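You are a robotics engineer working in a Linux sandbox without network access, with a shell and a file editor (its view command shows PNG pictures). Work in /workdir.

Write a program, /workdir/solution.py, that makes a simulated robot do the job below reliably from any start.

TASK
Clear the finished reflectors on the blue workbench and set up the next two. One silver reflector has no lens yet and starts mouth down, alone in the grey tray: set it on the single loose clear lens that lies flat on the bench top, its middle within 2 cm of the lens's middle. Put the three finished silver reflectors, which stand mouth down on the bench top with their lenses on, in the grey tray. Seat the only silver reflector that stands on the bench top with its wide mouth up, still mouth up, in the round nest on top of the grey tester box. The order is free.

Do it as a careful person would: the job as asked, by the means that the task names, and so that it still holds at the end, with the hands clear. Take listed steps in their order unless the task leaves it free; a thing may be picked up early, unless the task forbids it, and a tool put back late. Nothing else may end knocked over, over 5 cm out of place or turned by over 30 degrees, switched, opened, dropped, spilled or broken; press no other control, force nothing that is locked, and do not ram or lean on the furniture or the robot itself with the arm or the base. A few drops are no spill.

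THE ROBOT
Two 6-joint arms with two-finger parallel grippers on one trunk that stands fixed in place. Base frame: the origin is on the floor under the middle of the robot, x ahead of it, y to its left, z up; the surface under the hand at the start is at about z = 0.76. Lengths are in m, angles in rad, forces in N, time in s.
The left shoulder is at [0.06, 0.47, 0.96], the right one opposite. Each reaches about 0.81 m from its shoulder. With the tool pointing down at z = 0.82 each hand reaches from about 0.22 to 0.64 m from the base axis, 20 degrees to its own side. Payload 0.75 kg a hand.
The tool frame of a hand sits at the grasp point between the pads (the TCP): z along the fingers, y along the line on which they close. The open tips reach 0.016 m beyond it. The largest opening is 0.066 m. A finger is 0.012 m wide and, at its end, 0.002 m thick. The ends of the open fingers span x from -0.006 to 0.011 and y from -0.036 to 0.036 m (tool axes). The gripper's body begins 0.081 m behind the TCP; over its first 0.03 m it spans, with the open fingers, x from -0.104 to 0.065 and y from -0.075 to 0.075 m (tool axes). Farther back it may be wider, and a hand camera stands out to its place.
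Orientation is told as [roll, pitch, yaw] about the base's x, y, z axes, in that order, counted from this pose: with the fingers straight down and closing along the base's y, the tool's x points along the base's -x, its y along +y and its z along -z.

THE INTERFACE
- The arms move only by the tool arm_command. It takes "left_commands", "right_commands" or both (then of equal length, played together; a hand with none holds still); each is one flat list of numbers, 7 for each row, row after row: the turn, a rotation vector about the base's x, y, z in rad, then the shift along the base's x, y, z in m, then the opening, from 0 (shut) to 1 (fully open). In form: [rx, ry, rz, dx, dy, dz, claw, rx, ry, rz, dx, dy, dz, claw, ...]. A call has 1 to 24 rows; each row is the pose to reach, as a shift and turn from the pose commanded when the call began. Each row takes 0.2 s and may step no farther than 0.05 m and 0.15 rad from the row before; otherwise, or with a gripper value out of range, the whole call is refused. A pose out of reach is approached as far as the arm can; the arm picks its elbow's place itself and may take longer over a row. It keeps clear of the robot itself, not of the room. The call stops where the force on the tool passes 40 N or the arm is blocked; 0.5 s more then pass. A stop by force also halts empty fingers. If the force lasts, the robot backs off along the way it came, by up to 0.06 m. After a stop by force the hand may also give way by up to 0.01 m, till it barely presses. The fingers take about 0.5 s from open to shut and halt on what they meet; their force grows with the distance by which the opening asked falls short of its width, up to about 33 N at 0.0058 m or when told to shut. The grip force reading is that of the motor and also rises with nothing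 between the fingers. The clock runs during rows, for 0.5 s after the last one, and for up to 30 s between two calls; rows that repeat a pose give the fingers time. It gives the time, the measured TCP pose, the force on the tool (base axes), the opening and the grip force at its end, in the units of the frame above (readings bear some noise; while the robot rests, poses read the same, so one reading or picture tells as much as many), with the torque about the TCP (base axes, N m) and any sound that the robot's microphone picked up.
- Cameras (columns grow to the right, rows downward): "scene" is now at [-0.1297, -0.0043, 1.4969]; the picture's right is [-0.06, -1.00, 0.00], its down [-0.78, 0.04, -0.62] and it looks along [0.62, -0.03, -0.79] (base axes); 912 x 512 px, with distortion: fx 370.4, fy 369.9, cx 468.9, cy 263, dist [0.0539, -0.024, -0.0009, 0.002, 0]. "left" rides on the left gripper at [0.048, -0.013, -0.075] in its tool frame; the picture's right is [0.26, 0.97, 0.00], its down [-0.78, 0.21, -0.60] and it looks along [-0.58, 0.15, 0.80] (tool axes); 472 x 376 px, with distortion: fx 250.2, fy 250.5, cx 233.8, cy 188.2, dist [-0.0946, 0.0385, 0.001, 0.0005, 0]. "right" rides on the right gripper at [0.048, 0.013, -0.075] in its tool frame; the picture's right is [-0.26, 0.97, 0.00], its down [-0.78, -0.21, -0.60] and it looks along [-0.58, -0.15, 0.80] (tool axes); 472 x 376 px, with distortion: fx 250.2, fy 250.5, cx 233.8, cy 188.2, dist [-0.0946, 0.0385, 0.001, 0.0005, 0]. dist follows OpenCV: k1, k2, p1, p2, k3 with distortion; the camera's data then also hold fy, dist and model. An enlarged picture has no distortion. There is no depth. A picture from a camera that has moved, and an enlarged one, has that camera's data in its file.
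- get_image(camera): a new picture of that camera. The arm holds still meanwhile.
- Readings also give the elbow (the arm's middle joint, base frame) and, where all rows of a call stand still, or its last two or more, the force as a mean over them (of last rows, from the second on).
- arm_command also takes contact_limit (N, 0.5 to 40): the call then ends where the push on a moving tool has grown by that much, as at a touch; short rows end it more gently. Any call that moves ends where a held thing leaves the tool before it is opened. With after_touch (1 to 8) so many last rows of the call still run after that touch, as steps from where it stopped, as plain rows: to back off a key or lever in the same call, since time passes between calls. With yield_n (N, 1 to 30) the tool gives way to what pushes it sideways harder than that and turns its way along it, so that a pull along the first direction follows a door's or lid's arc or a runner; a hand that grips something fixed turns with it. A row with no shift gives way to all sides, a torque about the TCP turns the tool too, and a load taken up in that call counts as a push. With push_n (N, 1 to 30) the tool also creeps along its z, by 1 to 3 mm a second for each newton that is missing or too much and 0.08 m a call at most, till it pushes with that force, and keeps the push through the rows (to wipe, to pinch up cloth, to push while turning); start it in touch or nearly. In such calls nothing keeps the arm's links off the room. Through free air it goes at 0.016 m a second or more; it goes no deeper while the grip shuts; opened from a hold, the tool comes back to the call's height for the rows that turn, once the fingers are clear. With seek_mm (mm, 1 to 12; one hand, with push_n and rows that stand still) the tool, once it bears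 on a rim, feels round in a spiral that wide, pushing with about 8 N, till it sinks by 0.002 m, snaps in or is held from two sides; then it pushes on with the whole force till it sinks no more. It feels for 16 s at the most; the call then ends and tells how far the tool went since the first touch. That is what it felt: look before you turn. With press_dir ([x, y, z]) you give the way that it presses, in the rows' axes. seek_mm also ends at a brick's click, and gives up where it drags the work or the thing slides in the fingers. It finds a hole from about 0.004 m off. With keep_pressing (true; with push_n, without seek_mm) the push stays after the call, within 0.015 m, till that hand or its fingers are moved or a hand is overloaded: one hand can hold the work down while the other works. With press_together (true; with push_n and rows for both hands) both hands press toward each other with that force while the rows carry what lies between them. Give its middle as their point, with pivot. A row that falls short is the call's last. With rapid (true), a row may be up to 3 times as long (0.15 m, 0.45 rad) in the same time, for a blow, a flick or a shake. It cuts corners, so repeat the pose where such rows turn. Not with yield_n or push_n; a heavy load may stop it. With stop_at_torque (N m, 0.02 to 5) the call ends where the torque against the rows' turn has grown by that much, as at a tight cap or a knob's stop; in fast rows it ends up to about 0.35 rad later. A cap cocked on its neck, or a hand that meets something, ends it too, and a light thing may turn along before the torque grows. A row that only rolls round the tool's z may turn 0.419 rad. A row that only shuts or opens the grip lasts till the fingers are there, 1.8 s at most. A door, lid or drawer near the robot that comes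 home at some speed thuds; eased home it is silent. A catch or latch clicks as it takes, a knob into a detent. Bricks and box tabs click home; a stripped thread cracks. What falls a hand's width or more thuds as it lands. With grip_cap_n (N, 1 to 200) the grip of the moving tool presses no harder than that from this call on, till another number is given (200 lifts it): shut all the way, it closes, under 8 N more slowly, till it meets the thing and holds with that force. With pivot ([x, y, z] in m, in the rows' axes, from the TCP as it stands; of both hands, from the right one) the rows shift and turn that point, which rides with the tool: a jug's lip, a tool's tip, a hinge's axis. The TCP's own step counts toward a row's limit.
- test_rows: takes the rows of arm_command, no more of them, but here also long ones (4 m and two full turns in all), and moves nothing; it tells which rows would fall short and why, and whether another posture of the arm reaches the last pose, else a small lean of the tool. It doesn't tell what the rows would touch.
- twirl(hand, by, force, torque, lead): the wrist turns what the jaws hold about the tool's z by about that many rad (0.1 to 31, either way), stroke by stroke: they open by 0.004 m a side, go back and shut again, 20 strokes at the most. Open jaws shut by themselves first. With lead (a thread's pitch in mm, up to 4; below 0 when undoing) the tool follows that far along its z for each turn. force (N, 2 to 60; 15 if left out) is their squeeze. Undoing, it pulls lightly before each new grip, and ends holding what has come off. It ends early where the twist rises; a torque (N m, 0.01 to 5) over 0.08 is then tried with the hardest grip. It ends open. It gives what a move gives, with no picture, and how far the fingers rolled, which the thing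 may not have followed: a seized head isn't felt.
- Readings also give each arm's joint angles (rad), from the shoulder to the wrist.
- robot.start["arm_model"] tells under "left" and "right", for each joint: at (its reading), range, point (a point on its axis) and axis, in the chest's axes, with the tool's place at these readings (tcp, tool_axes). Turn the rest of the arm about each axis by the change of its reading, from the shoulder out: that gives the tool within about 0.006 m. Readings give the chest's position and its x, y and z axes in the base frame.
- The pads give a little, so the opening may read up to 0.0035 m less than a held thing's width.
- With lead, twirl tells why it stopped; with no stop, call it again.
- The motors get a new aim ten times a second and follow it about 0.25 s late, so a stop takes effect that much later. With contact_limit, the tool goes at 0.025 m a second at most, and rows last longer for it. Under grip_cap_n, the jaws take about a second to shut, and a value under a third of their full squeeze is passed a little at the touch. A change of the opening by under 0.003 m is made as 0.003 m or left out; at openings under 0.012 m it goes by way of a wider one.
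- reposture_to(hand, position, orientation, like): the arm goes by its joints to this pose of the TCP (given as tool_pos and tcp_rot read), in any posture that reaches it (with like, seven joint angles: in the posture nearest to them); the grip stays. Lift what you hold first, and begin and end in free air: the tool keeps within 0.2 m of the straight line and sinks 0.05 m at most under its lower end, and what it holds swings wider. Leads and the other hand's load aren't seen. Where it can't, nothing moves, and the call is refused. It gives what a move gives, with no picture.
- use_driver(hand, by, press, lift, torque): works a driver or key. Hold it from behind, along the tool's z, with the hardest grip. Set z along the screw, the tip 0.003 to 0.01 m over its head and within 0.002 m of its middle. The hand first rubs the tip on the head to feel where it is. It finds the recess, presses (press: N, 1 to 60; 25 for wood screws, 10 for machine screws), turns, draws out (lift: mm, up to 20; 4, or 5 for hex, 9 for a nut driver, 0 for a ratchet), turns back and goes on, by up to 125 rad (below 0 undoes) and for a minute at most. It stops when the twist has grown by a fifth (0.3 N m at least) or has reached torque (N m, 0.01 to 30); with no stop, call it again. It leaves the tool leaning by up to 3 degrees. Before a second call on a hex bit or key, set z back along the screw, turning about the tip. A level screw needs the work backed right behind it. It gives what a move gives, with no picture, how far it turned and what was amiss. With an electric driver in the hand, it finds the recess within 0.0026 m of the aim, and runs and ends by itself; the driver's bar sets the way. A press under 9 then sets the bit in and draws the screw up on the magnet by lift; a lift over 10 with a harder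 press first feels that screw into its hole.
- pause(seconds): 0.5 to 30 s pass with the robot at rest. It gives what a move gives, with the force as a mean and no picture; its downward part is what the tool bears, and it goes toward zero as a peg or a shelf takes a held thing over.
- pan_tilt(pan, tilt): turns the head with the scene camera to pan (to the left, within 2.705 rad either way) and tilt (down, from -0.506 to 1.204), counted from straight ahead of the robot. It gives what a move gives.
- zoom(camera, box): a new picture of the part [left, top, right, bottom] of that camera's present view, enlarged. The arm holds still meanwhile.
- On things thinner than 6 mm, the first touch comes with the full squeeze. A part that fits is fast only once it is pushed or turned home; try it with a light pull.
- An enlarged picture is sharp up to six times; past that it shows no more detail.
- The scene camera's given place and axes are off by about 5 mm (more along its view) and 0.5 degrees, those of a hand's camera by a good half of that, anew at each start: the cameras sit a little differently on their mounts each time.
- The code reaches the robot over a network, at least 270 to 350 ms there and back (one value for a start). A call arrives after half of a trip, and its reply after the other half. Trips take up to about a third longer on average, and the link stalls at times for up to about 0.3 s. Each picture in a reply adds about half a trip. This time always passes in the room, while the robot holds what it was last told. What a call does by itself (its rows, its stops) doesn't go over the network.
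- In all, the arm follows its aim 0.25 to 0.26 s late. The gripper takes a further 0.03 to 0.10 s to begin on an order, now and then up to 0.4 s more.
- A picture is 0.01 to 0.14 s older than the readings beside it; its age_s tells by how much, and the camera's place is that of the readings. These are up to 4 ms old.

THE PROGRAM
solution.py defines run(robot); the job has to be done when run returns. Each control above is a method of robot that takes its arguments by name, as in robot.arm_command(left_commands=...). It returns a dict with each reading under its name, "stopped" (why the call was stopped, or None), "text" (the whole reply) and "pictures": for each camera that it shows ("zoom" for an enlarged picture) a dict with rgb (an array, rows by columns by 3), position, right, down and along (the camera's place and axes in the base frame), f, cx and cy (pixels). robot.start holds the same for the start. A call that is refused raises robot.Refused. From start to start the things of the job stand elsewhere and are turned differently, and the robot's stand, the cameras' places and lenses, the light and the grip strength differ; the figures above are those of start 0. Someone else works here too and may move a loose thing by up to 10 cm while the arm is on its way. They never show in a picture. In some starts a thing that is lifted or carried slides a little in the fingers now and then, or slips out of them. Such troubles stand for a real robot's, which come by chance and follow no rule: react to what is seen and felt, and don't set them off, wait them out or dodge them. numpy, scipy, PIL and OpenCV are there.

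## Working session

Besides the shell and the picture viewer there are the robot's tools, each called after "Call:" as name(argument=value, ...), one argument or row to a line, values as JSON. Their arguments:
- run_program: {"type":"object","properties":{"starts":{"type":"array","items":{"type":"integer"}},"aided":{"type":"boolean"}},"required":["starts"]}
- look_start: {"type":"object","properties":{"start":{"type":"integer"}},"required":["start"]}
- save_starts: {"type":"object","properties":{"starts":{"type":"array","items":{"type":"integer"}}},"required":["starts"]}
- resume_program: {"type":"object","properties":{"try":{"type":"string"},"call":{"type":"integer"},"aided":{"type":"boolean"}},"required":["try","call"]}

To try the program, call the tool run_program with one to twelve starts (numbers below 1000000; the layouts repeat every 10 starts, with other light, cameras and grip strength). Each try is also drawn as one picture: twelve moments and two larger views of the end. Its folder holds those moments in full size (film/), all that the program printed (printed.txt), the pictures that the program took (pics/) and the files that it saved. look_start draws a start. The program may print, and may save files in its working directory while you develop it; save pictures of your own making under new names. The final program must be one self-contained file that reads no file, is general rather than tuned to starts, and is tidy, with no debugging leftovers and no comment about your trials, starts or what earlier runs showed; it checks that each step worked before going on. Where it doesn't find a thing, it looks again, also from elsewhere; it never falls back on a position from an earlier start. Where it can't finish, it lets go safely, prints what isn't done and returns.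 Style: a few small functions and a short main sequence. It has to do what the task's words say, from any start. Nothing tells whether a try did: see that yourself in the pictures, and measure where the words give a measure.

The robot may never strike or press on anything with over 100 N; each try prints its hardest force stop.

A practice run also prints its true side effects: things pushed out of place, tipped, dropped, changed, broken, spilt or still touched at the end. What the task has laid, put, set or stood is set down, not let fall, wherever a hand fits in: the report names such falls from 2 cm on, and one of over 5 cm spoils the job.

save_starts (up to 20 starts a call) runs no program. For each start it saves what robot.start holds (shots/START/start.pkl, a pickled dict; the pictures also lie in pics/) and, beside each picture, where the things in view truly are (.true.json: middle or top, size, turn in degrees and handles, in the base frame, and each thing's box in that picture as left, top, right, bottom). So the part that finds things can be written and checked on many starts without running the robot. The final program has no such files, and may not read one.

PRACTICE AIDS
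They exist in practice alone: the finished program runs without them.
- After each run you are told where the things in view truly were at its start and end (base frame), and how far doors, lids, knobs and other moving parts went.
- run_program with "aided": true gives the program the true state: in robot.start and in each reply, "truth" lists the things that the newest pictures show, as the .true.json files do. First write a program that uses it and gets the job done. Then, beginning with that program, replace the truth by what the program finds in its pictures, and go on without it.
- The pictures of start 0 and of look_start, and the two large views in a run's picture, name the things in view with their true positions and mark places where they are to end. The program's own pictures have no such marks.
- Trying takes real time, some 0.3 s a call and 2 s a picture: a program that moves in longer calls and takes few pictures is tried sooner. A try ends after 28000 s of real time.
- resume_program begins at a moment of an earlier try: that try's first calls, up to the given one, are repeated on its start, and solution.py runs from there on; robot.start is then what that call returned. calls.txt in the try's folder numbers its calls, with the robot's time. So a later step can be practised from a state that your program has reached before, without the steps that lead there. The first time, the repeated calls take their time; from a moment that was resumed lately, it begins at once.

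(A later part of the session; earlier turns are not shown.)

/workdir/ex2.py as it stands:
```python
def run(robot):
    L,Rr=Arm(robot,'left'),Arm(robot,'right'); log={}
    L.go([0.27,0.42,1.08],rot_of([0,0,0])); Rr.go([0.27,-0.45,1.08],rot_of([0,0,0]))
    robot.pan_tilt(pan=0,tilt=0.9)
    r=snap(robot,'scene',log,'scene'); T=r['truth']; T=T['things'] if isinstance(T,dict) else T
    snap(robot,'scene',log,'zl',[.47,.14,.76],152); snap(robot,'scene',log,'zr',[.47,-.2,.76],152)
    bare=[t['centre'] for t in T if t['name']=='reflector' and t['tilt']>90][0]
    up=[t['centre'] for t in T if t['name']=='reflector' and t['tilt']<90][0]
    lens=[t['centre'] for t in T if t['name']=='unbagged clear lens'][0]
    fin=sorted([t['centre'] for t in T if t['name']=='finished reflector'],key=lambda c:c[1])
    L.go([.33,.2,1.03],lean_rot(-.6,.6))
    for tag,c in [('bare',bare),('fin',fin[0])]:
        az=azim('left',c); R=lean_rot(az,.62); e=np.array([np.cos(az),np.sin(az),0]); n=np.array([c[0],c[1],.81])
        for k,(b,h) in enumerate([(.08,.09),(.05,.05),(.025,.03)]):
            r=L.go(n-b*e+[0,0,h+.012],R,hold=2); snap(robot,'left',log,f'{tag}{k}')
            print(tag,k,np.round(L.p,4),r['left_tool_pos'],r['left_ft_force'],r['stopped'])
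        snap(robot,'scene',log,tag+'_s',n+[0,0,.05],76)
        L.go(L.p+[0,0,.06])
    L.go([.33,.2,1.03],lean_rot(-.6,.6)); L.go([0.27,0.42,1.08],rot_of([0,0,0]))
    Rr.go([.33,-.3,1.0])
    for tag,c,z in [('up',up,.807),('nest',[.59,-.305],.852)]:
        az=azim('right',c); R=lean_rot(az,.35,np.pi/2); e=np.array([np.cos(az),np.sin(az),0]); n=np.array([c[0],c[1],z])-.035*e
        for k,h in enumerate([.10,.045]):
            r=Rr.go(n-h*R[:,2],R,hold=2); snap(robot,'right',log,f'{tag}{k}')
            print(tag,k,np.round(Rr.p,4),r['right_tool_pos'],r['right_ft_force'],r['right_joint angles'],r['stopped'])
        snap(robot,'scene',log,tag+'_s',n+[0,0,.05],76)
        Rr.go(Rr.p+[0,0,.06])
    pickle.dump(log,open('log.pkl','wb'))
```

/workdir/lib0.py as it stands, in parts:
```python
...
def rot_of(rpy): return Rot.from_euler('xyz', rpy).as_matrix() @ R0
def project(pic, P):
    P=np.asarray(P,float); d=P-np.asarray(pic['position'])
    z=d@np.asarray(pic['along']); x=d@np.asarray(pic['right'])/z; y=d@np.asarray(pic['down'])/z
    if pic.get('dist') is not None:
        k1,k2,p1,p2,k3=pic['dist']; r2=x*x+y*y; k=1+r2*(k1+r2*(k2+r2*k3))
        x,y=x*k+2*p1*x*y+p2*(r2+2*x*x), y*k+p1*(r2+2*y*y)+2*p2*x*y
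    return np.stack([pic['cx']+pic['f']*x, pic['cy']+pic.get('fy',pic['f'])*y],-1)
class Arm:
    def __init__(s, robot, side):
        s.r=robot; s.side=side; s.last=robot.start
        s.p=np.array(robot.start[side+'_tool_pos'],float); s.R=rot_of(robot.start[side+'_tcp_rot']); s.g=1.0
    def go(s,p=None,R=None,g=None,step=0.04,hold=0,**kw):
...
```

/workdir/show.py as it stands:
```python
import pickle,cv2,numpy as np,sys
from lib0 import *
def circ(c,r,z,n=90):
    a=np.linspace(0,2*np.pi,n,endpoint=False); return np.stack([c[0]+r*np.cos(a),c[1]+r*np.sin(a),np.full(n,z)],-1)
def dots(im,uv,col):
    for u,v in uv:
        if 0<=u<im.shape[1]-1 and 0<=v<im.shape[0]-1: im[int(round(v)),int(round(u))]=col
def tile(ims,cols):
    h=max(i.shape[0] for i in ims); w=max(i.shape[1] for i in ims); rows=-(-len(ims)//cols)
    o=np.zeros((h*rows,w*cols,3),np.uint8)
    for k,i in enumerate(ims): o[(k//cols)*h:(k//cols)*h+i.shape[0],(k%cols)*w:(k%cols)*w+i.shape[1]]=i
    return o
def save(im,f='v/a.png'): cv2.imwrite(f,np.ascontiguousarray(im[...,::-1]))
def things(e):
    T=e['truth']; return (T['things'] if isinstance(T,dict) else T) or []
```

View /workdir/v/a.png

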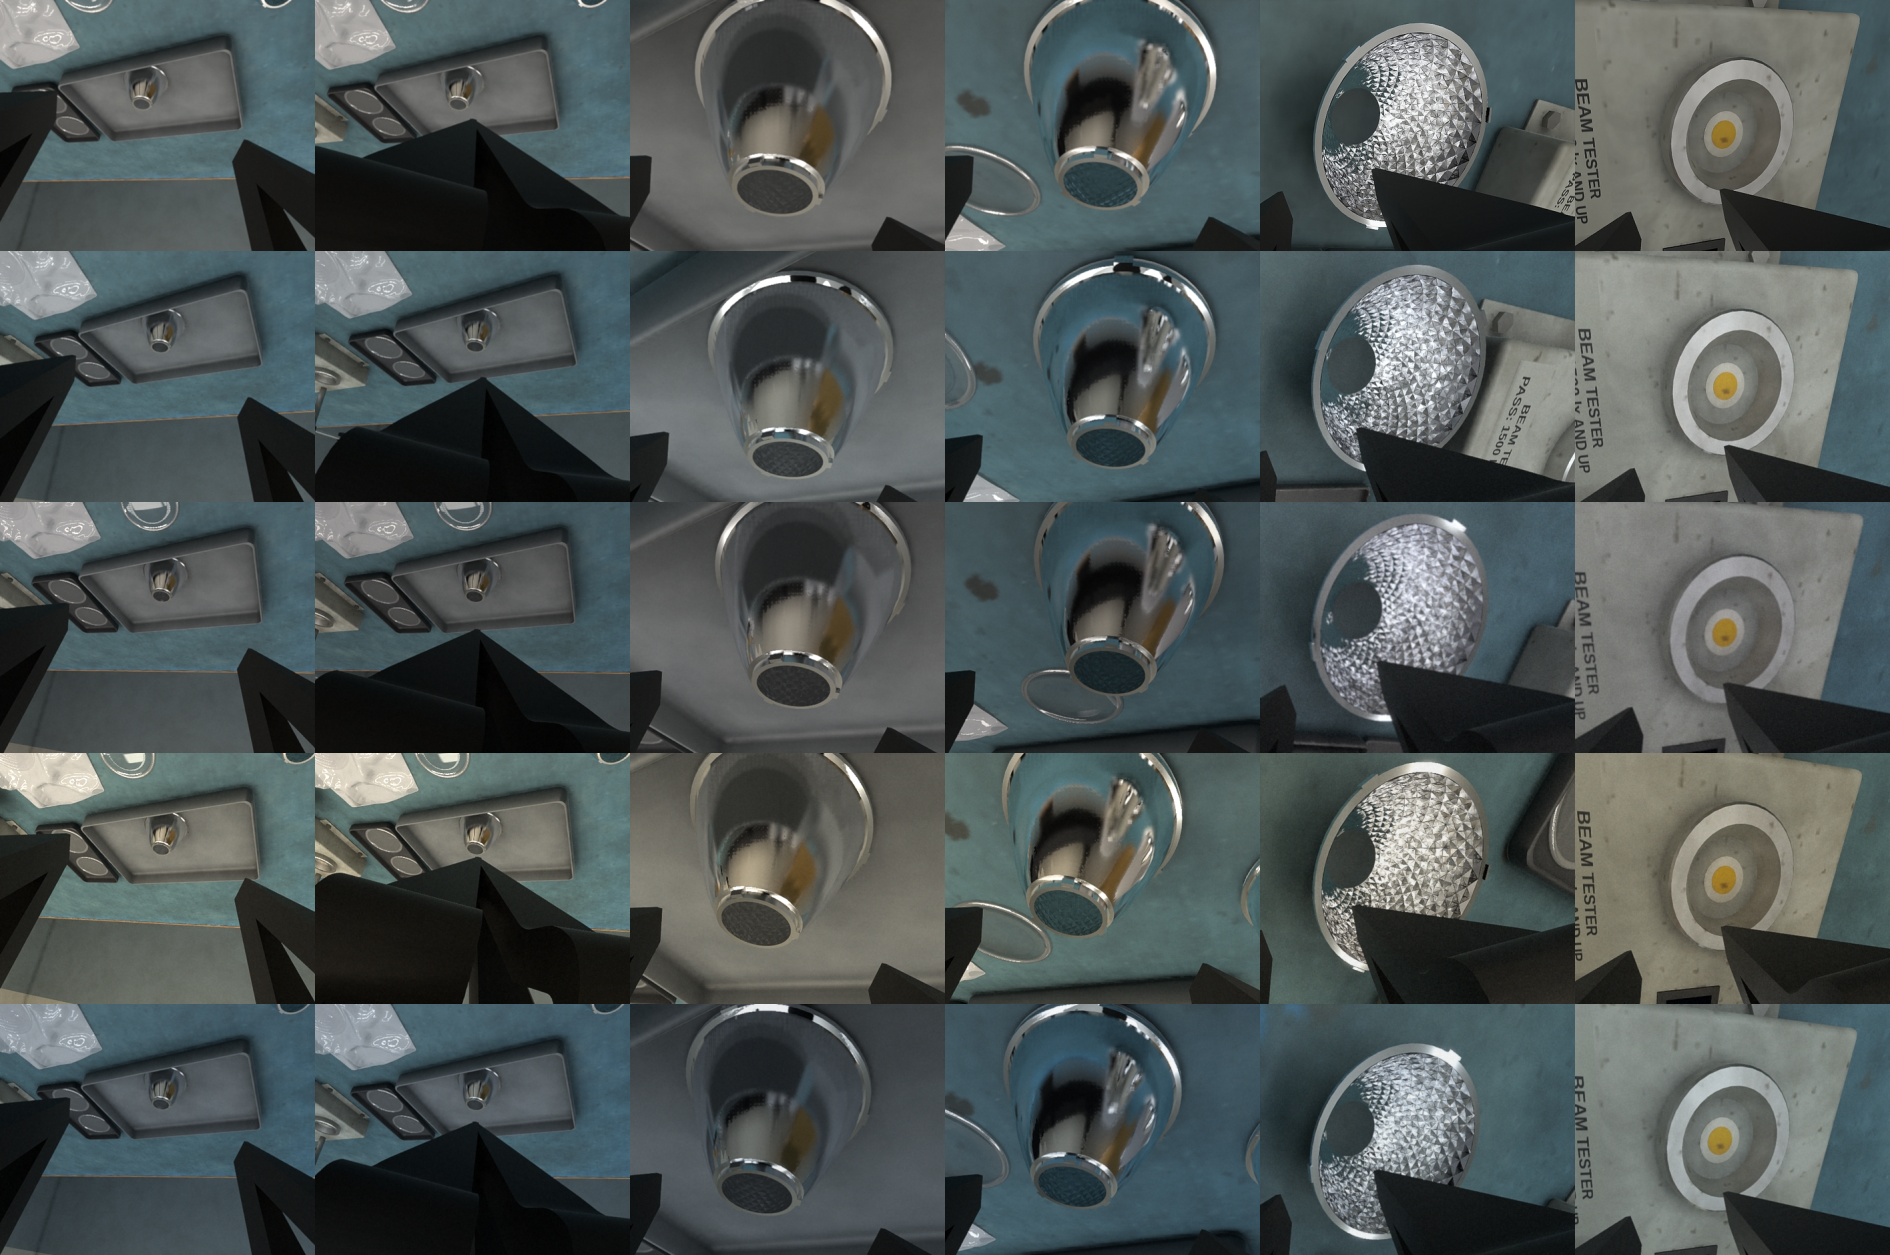

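```bash
cd /workdir; cat > vis.py <<'EOF'
import numpy as np, cv2
from scipy.spatial.transform import Rotation as Rot
from lib0 import project
UP=np.array([0,0,1.])
def edge_field(rgb, blur):
    """Edge directions as complex numbers at twice their angle, so that both polarities agree."""
    img=cv2.GaussianBlur(np.sqrt(rgb.astype(np.float32).mean(2)+4),(0,0),blur)
    g=(cv2.Sobel(img,cv2.CV_32F,1,0)+1j*cv2.Sobel(img,cv2.CV_32F,0,1))*blur
    return (g*g/((np.abs(g)+0.3)**1.6)).astype(np.complex64)
def smooth(f,s):
    return cv2.GaussianBlur(f.view(np.float32).reshape(*f.shape,2),(0,0),s)
def rings(spec, facing):
    pts=[];tan=[]
    for r,h,arc,n in spec:
        a=facing+np.radians(arc)*(np.arange(n)+.5-n/2)/n
        pts.append(np.stack([r*np.cos(a),r*np.sin(a),np.full(n,h)],1)); tan.append(np.stack([-np.sin(a),np.cos(a),0*a],1))
    return np.concatenate(pts),np.concatenate(tan)
def edge_match(pic,field,pts,tan):
    uv=project(pic,pts).astype(np.float32); t=project(pic,pts+1e-3*tan).astype(np.float32)-uv
    n=t[...,1]-1j*t[...,0]; n=(n/np.abs(n))**2
    f=cv2.remap(field,uv[...,0],uv[...,1],cv2.INTER_LINEAR)
    return f[...,0]*n.real+f[...,1]*n.imag
def fit(pic,spec,guess,spread,tilt=0.07,axis=UP,seed=0,first=4000):
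    rng=np.random.default_rng(seed)
    ray=guess-pic['position']; dist=np.linalg.norm(ray); ray=ray/dist
    pts,tan=rings(spec,np.arctan2(-ray[1],-ray[0])) if isinstance(spec,list) else spec
    side=np.cross(ray,UP); side/=np.linalg.norm(side); B=np.stack([side,np.cross(ray,side),ray])
    R0=Rot.align_vectors([axis],[UP])[0].as_matrix()
    px=dist/pic['f']; raw=edge_field(pic['rgb'],1.0)
    prior=np.array([spread,spread,min(spread,.008),tilt,tilt])
    def pose(q): return guess+q[:,:3]@B, Rot.from_rotvec(np.c_[q[:,3:],0*q[:,0]]).as_matrix()@R0
    q=rng.standard_normal((first,5))*prior*[1,1,.6,.6,.6]
    for step in 0.0022*0.72**np.arange(11):
        field=smooth(raw,max(0.7,0.8*step/px))
        c,R=pose(q); Rt=R.transpose(0,2,1)
        m=edge_match(pic,field,c[:,None]+pts@Rt,tan@Rt)
        s=m.mean(1)
        s=s*(1-0.01*((q/np.maximum(prior,1e-9))**2).sum(1))
        o=np.argsort(-s); best=q[o[:40]]; mb=m[o[0]]
        q=np.repeat(best,20,0); q[40:]=q[40:]*1
        q=np.vstack([best,q+rng.standard_normal(q.shape)*step*np.array([.7,.7,2,tilt*250,tilt*250])])
    c,R=pose(best[:8].mean(0,keepdims=True))
    return c[0],R[0],float(mb.mean()),c[0]+pts@R[0].T
DOWN=[(.0152,0,360,32),(.0133,0,360,32),(.0375,-.045,200,36),(.0352,-.045,170,24)]
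MOUTH=[(.0375,0,360,48),(.035,0,360,48)]
NEST=[(.024,0,360,36),(.0315,0,360,36),(.0065,-.0105,360,16),(.0105,-.011,360,16)]
EOF
cat > t1.py <<'EOF'
from show import *; from vis import *; import time
ims=[]
for s in range(10):
    log=pickle.load(open(f'runs/004_start{s}/log.pkl','rb')); T=things(log['scene'])
    up=[t['centre'] for t in T if t['name']=='reflector' and t['tilt']<90][0]
    out=[]
    for tag,spec,P in [('bare',DOWN,[.578,.067,.811]),('fin',DOWN,[.385,.165,.81]),('up',MOUTH,[up[0],up[1],.807]),('nest',NEST,[.59,-.305,.817])]:
        for k in '01':
            pic=log[tag+k]['zoom']; t0=time.time()
            c,R,sc,pts=fit(pic,spec,np.array(P),.012)
            out.append(f"{tag[0]}{k} {np.round((c-P)*1e3).astype(int)} {np.round(np.degrees(R[:2,2])).astype(int)} {sc:.2f}")
            if k=='1' and s in (1,3,4,7):
                im=pic['rgb'].copy()
                for u,v in project(pic,pts): cv2.circle(im,(int(round(u)),int(round(v))),1,(255,0,0),-1)
                ims.append(im[:,40:440])
    print(s,' | '.join(out))
print(time.time()-t0)
save(tile(ims,4))
EOF
python3 t1.py
```

```text
0 b0 [-4  1 10] [0 1] 1.63 | b1 [-5  3  9] [0 1] 1.48 | f0 [-2  2  9] [-1  1] 1.49 | f1 [-2  6  8] [-1  1] 1.34 | u0 [ 0 -3 -2] [1 0] 1.72 | u1 [ 1 -4 -1] [1 0] 1.44 | n0 [ 0 -2 -3] [1 0] 1.67 | n1 [ 0 -2 -1] [2 0] 1.37
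1 b0 [ 0 -6  7] [-1  0] 1.57 | b1 [ 0 -4  6] [-1  0] 1.65 | f0 [ 2 -5  5] [ 0 -1] 1.54 | f1 [ 2 -2  5] [-1  0] 1.58 | u0 [ -2 -13 -15] [3 1] 1.47 | u1 [  0 -12 -14] [3 1] 1.24 | n0 [ -6 -10 -17] [4 0] 1.84 | n1 [ -3  -8 -15] [4 0] 1.59
2 b0 [5 3 7] [2 2] 1.42 | b1 [4 3 7] [1 2] 1.63 | f0 [7 3 6] [2 1] 1.39 | f1 [6 5 6] [1 1] 1.41 | u0 [ 0 -4 -2] [-1  2] 1.58 | u1 [-1 -1 -1] [0 2] 1.20 | n0 [ 1 -6 -3] [0 2] 1.75 | n1 [ 0 -3 -1] [1 2] 1.58
3 b0 [ 1  7 -3] [ 3 -1] 1.53 | b1 [ 1  6 -2] [ 2 -1] 1.35 | f0 [ 2  7 -4] [ 3 -1] 1.43 | f1 [ 2  7 -2] [ 2 -1] 1.19 | u0 [2 7 3] [-4  1] 1.84 | u1 [-2  9  2] [-4  1] 0.93 | n0 [7 2 2] [-3  2] 1.66 | n1 [3 4 3] [-3  2] 1.45
4 b0 [-6 -5 -1] [ 1 -1] 1.52 | b1 [-7 -5  0] [ 1 -1] 1.21 | f0 [-6 -5 -1] [ 1 -1] 1.45 | f1 [-8 -5  0] [1 0] 1.13 | u0 [0 8 9] [-3  0] 1.61 | u1 [-3  9  8] [-3  0] 0.98 | n0 [4 4 7] [-2  1] 1.66 | n1 [1 5 9] [-1  0] 1.47
5 b0 [ 0  5 -1] [ 3 -1] 1.39 | b1 [0 6 1] [ 2 -1] 1.28 | f0 [ 0  6 -1] [ 2 -2] 1.31 | f1 [1 6 1] [ 2 -1] 1.05 | u0 [-2  0  0] [ 0 -1] 1.03 | u1 [-2 -1  0] [0 0] 0.84 | n0 [-1  0 -2] [1 0] 1.53 | n1 [-1  0 -1] [1 0] 1.29
6 b0 [-5 -7 -4] [ 0 -3] 1.42 | b1 [-6 -7 -4] [-1 -3] 1.15 | f0 [-7 -7 -4] [ 0 -2] 1.32 | f1 [-7 -8 -4] [ 0 -2] 1.07 | u0 [ 0  0 -2] [ 2 -1] 1.27 | u1 [ 1 -1 -3] [ 2 -1] 1.11 | n0 [ 0  1 -4] [ 2 -1] 1.61 | n1 [ 0  0 -3] [ 2 -2] 1.27
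7 b0 [-10  -5  -1] [-2 -4] 1.47 | b1 [-11  -4  -1] [-2 -4] 1.10 | f0 [-11  -3  -2] [-2 -3] 1.50 | f1 [-12  -2  -1] [-2 -3] 1.10 | u0 [ 0 -2  0] [ 0 -2] 1.30 | u1 [ 1 -5  0] [ 0 -2] 1.04 | n0 [ 2  0 -2] [ 0 -3] 1.55 | n1 [ 1 -2 -1] [ 0 -3] 1.27
8 b0 [0 2 0] [3 0] 1.33 | b1 [-1  3  1] [2 0] 1.13 | f0 [ 1  3 -1] [ 3 -1] 1.33 | f1 [1 4 0] [ 2 -1] 1.16 | u0 [-3 -1  2] [ 0 -3] 1.10 | u1 [-2 -3  2] [ 1 -3] 1.22 | n0 [-2  2  0] [ 1 -3] 1.64 | n1 [-2 -1  0] [ 1 -4] 1.31
9 b0 [-2 -7  2] [ 1 -1] 1.43 | b1 [-3 -7  2] [ 0 -1] 1.37 | f0 [-3 -7  2] [ 1 -1] 1.30 | f1 [-4 -7  2] [ 1 -1] 1.35 | u0 [-2 -7  0] [2 0] 1.39 | u1 [ 0 -8  0] [2 0] 1.18 | n0 [-3 -3 -2] [ 2 -1] 1.74 | n1 [-2 -5 -1] [ 2 -1] 1.46
0.18175959587097168
```

View /workdir/v/a.png

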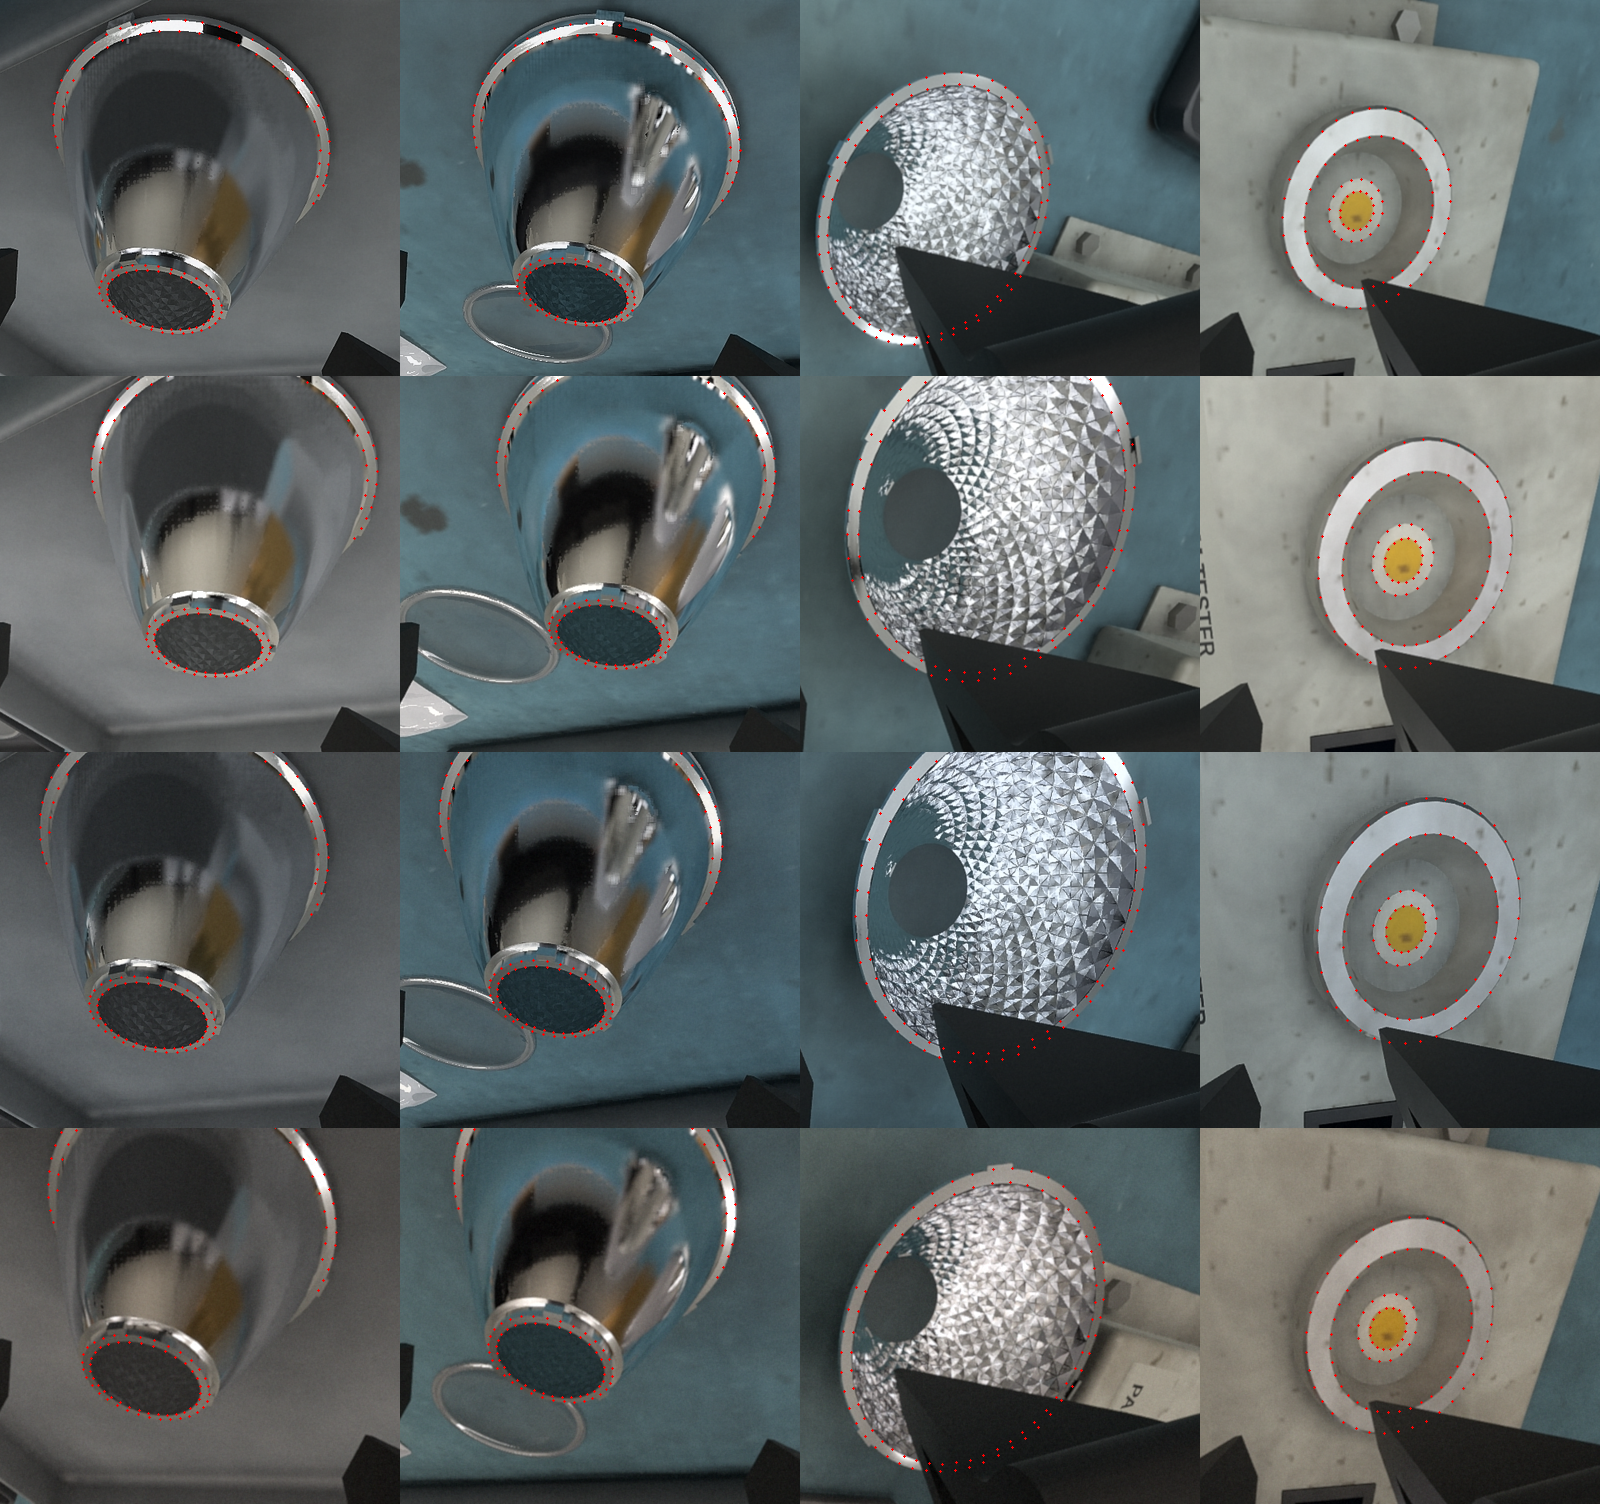

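```bash
cd /workdir; cat > t2.py <<'EOF'
from show import *; from vis import *
logs=[pickle.load(open(f'runs/004_start{s}/log.pkl','rb')) for s in range(10)]
maps=[]
for name,spec,arc in [('down',DOWN,160),('up',MOUTH,360),('nest',NEST,360)]:
    rs=np.arange(.004,.041,.0002); hs=np.arange(.004,-.052,-.0002); acc=np.zeros((len(hs),len(rs)))
    for log in logs:
        T=things(log['scene']); up=[t['centre'] for t in T if t['name']=='reflector' and t['tilt']<90][0]
        for tag,P in {'down':[('bare',[.578,.067,.811]),('fin',[.385,.165,.81])],'up':[('up',[up[0],up[1],.807])],'nest':[('nest',[.59,-.305,.817])]}[name]:
            for k in '01':
                pic=log[tag+k]['zoom']; c,R,sc,_=fit(pic,spec,np.array(P),.012)
                ray=c-pic['position']; f=smooth(edge_field(pic['rgb'],.8),.5)
                p,t=rings([(1,0,arc if name!='down' else 240,40)],np.arctan2(-ray[1],-ray[0]))
                pts=(rs[None,:,None,None]*p+hs[:,None,None,None]*UP).reshape(-1,40,3)@R.T+c
                m=np.concatenate([edge_match(pic,f,pts[i:i+20000],t@R.T).mean(1) for i in range(0,len(pts),20000)])
                acc+=m.reshape(acc.shape)
    acc/=acc.max()
    from scipy.ndimage import maximum_filter
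    pk=np.argwhere((acc==maximum_filter(acc,5))&(acc>.25))
    print(name,[(round(rs[j]*1e3,1),round(hs[i]*1e3,1),round(acc[i,j],2)) for i,j in pk].__repr__().replace('np.float64',''))
    maps.append(cv2.resize(cv2.applyColorMap((acc.clip(0)**.7*255).astype(np.uint8),cv2.COLORMAP_VIRIDIS)[...,::-1],None,fx=2,fy=2))
l=logs[3]
fing=[np.clip(l[t]['pic']['rgb'].astype(float)**.5*22,0,255).astype(np.uint8) for t in ('Lg1','Lg0.4','Rg0.4')]
save(np.vstack([np.pad(tile(maps,3),((0,0),(0,1416-3*maps[0].shape[1]),(0,0))),tile(fing,3)]))
EOF
python3 t2.py
```

```text
down [((13.2), (-0.2), (1.0)), ((15.0), (-0.2), (0.34)), ((16.4), (-1.6), (0.4)), ((15.2), (-2.8), (0.51)), ((17.0), (-3.2), (0.63)), ((5.0), (-6.4), (0.29)), ((36.8), (-42.6), (0.37)), ((35.4), (-44.8), (0.59)), ((37.4), (-45.0), (0.67)), ((5.0), (-46.2), (0.27)), ((37.0), (-49.0), (0.43)), ((34.4), (-49.6), (0.35)), ((32.6), (-51.8), (0.32))]
up [((35.6), (2.4), (0.55)), ((35.0), (-0.0), (0.82)), ((37.6), (-0.2), (1.0)), ((37.2), (-2.6), (0.63)), ((33.6), (-3.4), (0.55)), ((36.0), (-6.4), (0.49)), ((32.4), (-6.8), (0.53)), ((34.6), (-9.6), (0.47)), ((31.2), (-10.0), (0.52)), ((33.4), (-13.0), (0.42)), ((30.0), (-13.2), (0.41)), ((31.8), (-15.8), (0.36)), ((28.8), (-16.6), (0.41)), ((30.6), (-19.2), (0.35)), ((27.6), (-19.6), (0.35)), ((28.8), (-21.8), (0.29)), ((26.4), (-22.8), (0.31)), ((30.0), (-23.4), (0.29)), ((27.6), (-25.0), (0.28)), ((25.0), (-25.8), (0.34)), ((28.4), (-26.0), (0.3)), ((25.8), (-27.0), (0.31)), ((26.6), (-28.2), (0.34)), ((23.8), (-29.2), (0.31)), ((25.4), (-31.6), (0.28)), ((22.2), (-31.8), (0.28)), ((26.8), (-33.6), (0.29)), ((6.2), (-34.0), (0.27)), ((23.8), (-34.6), (0.27)), ((25.4), (-36.6), (0.27)), ((14.2), (-44.2), (0.3)), ((13.2), (-47.4), (0.71))]
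nest [((24.2), (0.2), (1.0)), ((31.2), (-0.0), (0.94)), ((34.4), (-4.8), (0.3)), ((4.4), (-6.8), (0.28)), ((8.4), (-7.0), (0.38)), ((29.0), (-7.0), (0.43)), ((21.6), (-7.2), (0.27)), ((20.4), (-10.4), (0.28)), ((6.6), (-11.2), (0.76)), ((10.6), (-11.2), (0.73)), ((32.8), (-13.0), (0.29)), ((19.2), (-13.2), (0.4)), ((8.8), (-15.4), (0.41)), ((24.0), (-21.6), (0.26))]
```

View /workdir/v/a.png

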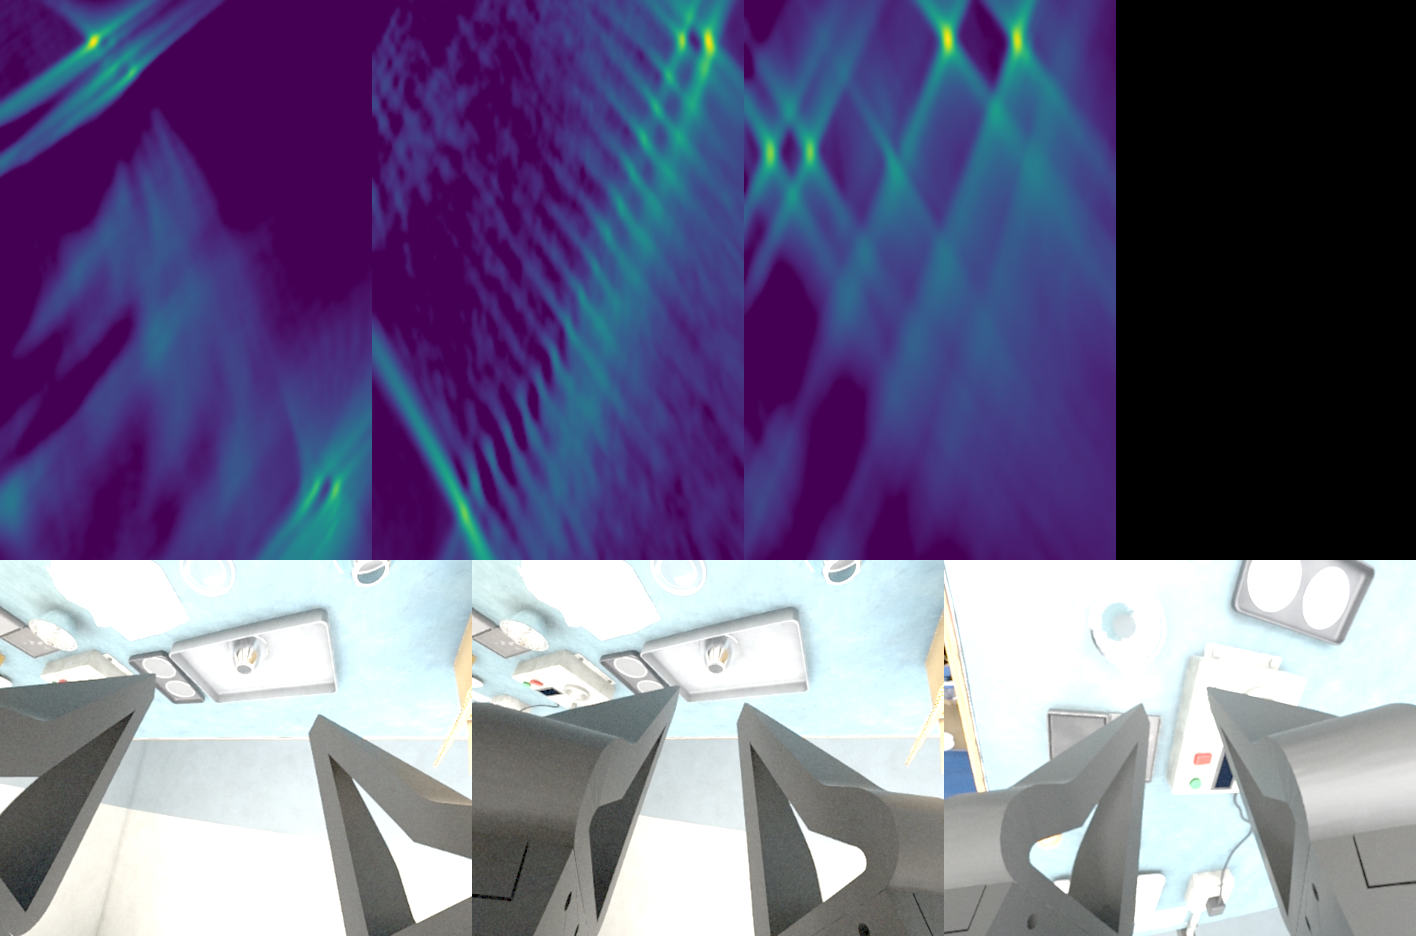

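```bash
cd /workdir; cat > t3.py <<'EOF'
from show import *; from vis import *
from scipy.optimize import least_squares, minimize
logs=[pickle.load(open(f'runs/004_start{s}/log.pkl','rb')) for s in range(10)]
def poly(q): return np.array([[q[0],q[1],-.012],[q[2],q[3],q[4]],[q[5],0,q[6]],[q[7],0,-.012]])
def model(q,w,R):
    P=poly(q); pts=[];tan=[]
    for s in (1,-1):
        Q=(P+[0,w/2,0])*[1,s,1]
        for a,b,n in zip(Q[:-1],Q[1:],(16,8,16)):
            t=(np.arange(n)+.5)/n; pts.append(a+t[:,None]*(b-a)); tan.append(np.tile((b-a)/np.linalg.norm(b-a),(n,1)))
    return np.concatenate(pts)@R.T,np.concatenate(tan)@R.T
e=logs[3]['Lg1']; pic=e['pic']; R=rot_of(e['read']['left_tcp_rot']); p=np.array(e['read']['left_tool_pos']); w=e['read']['left_width']
obs={1:[(472,270),(318,155),(310,173),(346,376)],-1:[(0,127),(153,114),(155,132),(30,376)]}
def res(q):
    r=[]
    for s in (1,-1):
        uv=project(pic,((poly(q)+[0,w/2,0])*[1,s,1])@R.T+p); o=np.array(obs[s],float)
        r+=[*(uv[1]-o[1]),*(uv[2]-o[2])]
        for i,j in((0,1),(3,2)):
            d=o[i]-o[j]; d/=np.linalg.norm(d); v=uv[i]-o[j]; r.append(d[0]*v[1]-d[1]*v[0])
    return r
q=least_squares(res,[.012,.015,.006,0,.016,-.003,.016,-.01],x_scale=1e-3).x; print(np.round(q*1e3,1))
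views=[]
for s,log in enumerate(logs):
    for H,side in(('L','left'),('R','right')):
        for g in ('1','0.4'):
            e=log[f'{H}g{g}']; views.append(dict(s=s,H=H,g=g,pic=e['zoom'],R=rot_of(e['read'][side+'_tcp_rot']),p=np.array(e['read'][side+'_tool_pos']),w=e['read'][side+'_width']))
for v in views: v['f']=smooth(edge_field(v['pic']['rgb'],1.),1.)
for it in range(3):
    for v in views:
        c,_,v['sc'],v['pts']=fit(v['pic'],model(q,v['w'],v['R']),v['p'],.004,tilt=0,first=1000); v['d']=(c-v['p'])@v['R']
    def cost(x):
        t=0
        for v in views:
            pts,tan=model(x*1e-3,v['w'],v['R']); t-=edge_match(v['pic'],v['f'],(pts+v['p']+v['R']@v['d'])[None],tan).mean()
        return t/len(views)
    r=minimize(cost,q*1e3,method='Powell',options=dict(maxfev=1500,xtol=.02,direc=np.eye(8)*.3)) if 0 else minimize(cost,q*1e3,method='Nelder-Mead',options=dict(maxfev=700,initial_simplex=q*1e3+np.vstack([np.zeros(8),np.eye(8)*.5])))
    q=r.x*1e-3; print(np.round(r.x,1),r.fun,np.round(np.mean([v['d'] for v in views],0)*1e3,1))
for s in range(10): print(s,' | '.join(f"{v['H']}{v['g']} {v['w']:.4f} {np.round(v['d']*1e3,1)} {v['sc']:.2f}" for v in views if v['s']==s))
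ims=[]
for v in views[12:16]:
    im=np.clip(v['pic']['rgb'].astype(float)**.5*18,0,255).astype(np.uint8)
    for u,w in project(v['pic'],v['pts']): cv2.circle(im,(int(round(u)),int(round(w))),1,(255,0,0),-1)
    ims.append(im[80:])
save(tile(ims,2))
EOF
python3 t3.py
```

```text
Traceback (most recent call last):
  File "/workdir/t3.py", line 12, in <module>
    e=logs[3]['Lg1']; pic=e['pic']; R=rot_of(e['read']['left_tcp_rot']); p=np.array(e['read']['left_tool_pos']); w=e['read']['left_width']
                                             ~~~~~~~~~^^^^^^^^^^^^^^^^
KeyError: 'left_tcp_rot'
```

View /workdir/v/a.png

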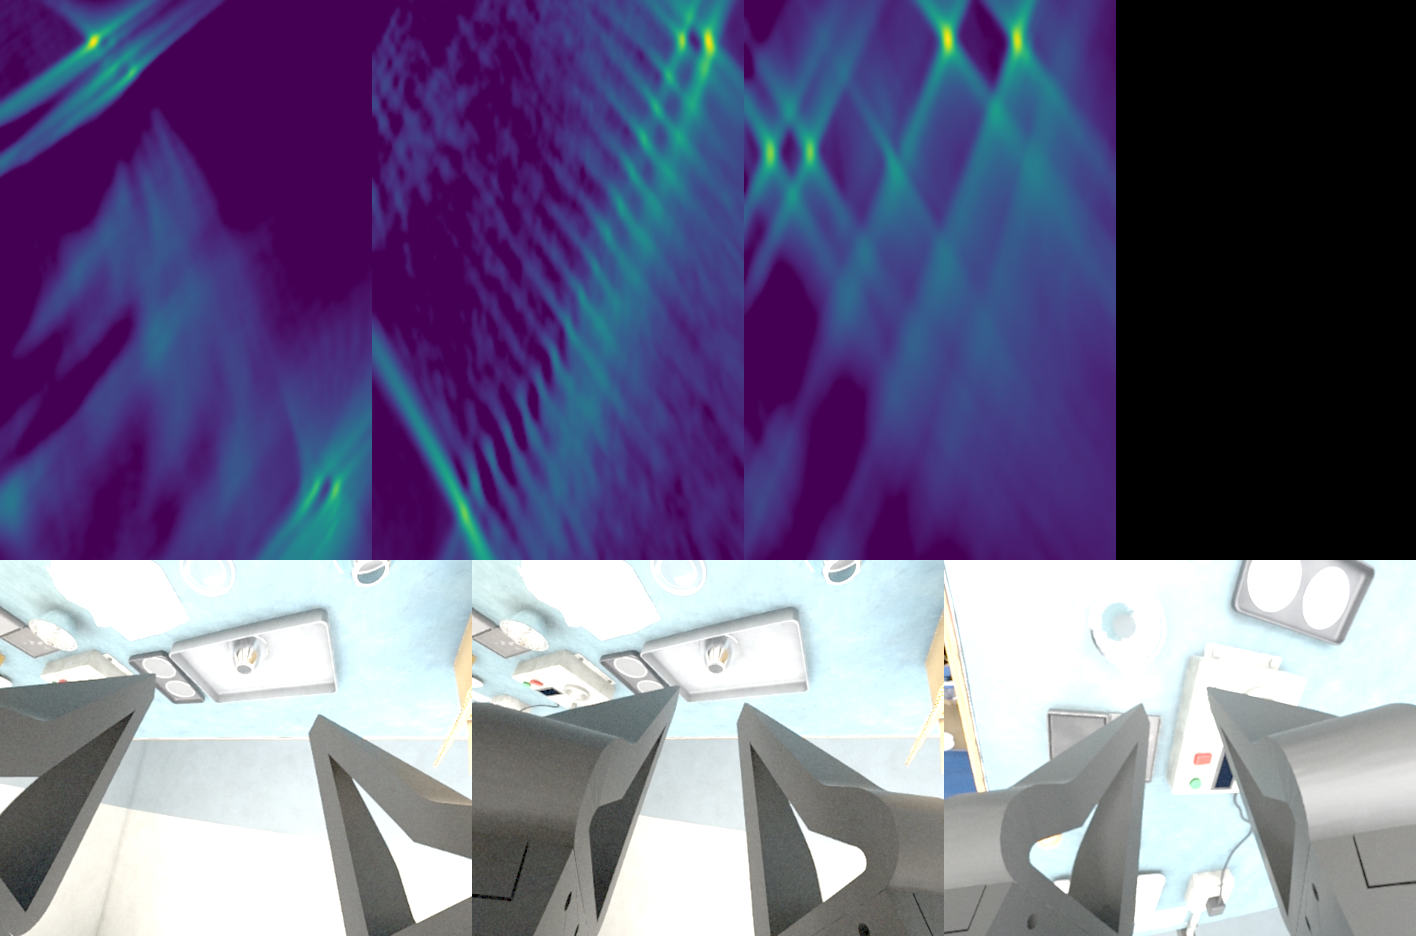

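```bash
cd /workdir; python3 - <<'EOF'
from show import *
M={}
for side in('left','right'):
    A=[]
    for i in range(20):
        s=pickle.load(open(f'shots/{i}/start.pkl','rb')); R=rot_of(s[side+'_tcp_rot']); p=s['pictures'][side]
        A.append(np.array([p['position']-np.array(s[side+'_tool_pos']),p['right'],p['down'],p['along']])@R)
    M[side]=np.mean(A,0); print(np.round(M[side],4).tolist(),np.round(np.std(A,0).max(1),4))
pickle.dump(M,open('mount.pkl','wb'))
l=pickle.load(open('runs/004_start3/log.pkl','rb')); print(l['Lg1']['read'])
EOF
python3 - <<'EOF'
s=open('/workdir/t3.py').read()
s=s.replace("e=logs[3]['Lg1']; pic=e['pic']; R=rot_of(e['read']['left_tcp_rot']); p=np.array(e['read']['left_tool_pos']); w=e['read']['left_width']",
"""M=pickle.load(open('mount.pkl','rb'))
def toolpose(pic,side):
    R=np.array([pic['right'],pic['down'],pic['along']]).T@M[side][1:]; return R,pic['position']-R@M[side][0]
pic=logs[3]['Lg1']['pic']; R,p=toolpose(pic,'left'); w=.066""")
s=s.replace("R=rot_of(e['read'][side+'_tcp_rot']),p=np.array(e['read'][side+'_tool_pos']),w=e['read'][side+'_width']","R=toolpose(e['zoom'],side)[0],p=toolpose(e['zoom'],side)[1],w=.066*float(g)")
open('/workdir/t3.py','w').write(s)
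EOF
python3 t3.py
```

```text
[[0.048, -0.0133, -0.076], [0.256, 0.9667, -0.0003], [-0.7759, 0.2053, -0.5965], [-0.5766, 0.153, 0.8026]] [0.0002 0.0011 0.001  0.0013]
[[0.0478, 0.0121, -0.074], [-0.2561, 0.9666, 0.0003], [-0.7759, -0.2054, -0.5964], [-0.5765, -0.1529, 0.8027]] [0.0002 0.0013 0.0007 0.0014]
{'stopped': None, 'text': 'taken', 'taken': ''}
[ 46.1 -77.5   7.4   1.9  17.4   1.1  13.6  -4.6]
[ 46.6 -75.8   8.9  -0.1  13.2   0.3  12.9  -3.8] -0.8981666564941406 [-1.2 -0.8  1.2]
[ 46.4 -75.5   9.3  -0.4  12.1   0.3  13.   -3.7] -0.965499997138977 [-1.1 -0.6  0.6]
[ 46.5 -75.2   9.4  -0.6  11.5   0.2  13.   -3.7] -0.9758151173591614 [-1.1 -0.7  0.6]
0 L1 0.0660 [ 2.5 -1.5 -3.2] 1.11 | L0.4 0.0264 [ 3.2 -1.4 -3.3] 0.94 | R1 0.0660 [-3.7  0.5  3.2] 1.29 | R0.4 0.0264 [-1.6  0.8  0.9] 1.05
1 L1 0.0660 [-3.7 -2.5  3.2] 1.18 | L0.4 0.0264 [-3.  -2.5  3.2] 1.03 | R1 0.0660 [-4.  -2.8  6.9] 1.18 | R0.4 0.0264 [-3.9 -2.  -9.9] 0.76
2 L1 0.0660 [-5.7  0.9 -0.1] 1.08 | L0.4 0.0264 [-5.1  0.9 -0. ] 0.98 | R1 0.0660 [-4.4  0.3  1.9] 1.24 | R0.4 0.0264 [-2.6  0.6 -1.9] 0.97
3 L1 0.0660 [-1.3 -0.3  1.1] 1.16 | L0.4 0.0264 [-1.1 -0.2  1.3] 1.06 | R1 0.0660 [-3.4  0.4  7.1] 1.05 | R0.4 0.0264 [-1.4 -0.1  4. ] 1.03
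4 L1 0.0660 [ 0.5 -2.8 -0.2] 1.20 | L0.4 0.0264 [ 1.3 -2.7  0.3] 0.88 | R1 0.0660 [-0.2  0.7  0.8] 1.01 | R0.4 0.0264 [-0.1  0.3  0.6] 0.91
5 L1 0.0660 [-1.6 -0.6 -1.5] 1.08 | L0.4 0.0264 [-1.1 -0.3 -0.6] 1.03 | R1 0.0660 [-0.5 -0.3  2. ] 1.18 | R0.4 0.0264 [ 2.   0.1 -1.2] 0.96
6 L1 0.0660 [ 0.8 -1.4  3.7] 1.20 | L0.4 0.0264 [ 1.5 -1.4  4.3] 1.02 | R1 0.0660 [0.2 1.2 4.6] 1.31 | R0.4 0.0264 [1.9 1.3 2.1] 0.91
7 L1 0.0660 [ 4.9 -1.  -2.3] 1.06 | L0.4 0.0264 [ 5.7 -0.8 -2.5] 0.90 | R1 0.0660 [-2.  -0.6  4.5] 1.17 | R0.4 0.0264 [-5.2  1.2 -4.6] 0.60
8 L1 0.0660 [-1.2 -3.7  0.8] 1.17 | L0.4 0.0264 [-0.3 -3.7  1.3] 0.92 | R1 0.0660 [-0.1 -1.7  2.1] 1.16 | R0.4 0.0264 [-5.4  0.3 -2.9] 0.61
9 L1 0.0660 [-3.  -1.1  1.4] 1.14 | L0.4 0.0264 [-2.5 -1.1  1.1] 0.92 | R1 0.0660 [-1.6  0.4 -0.3] 1.19 | R0.4 0.0264 [ 0.1  0.6 -3.2] 0.81
```

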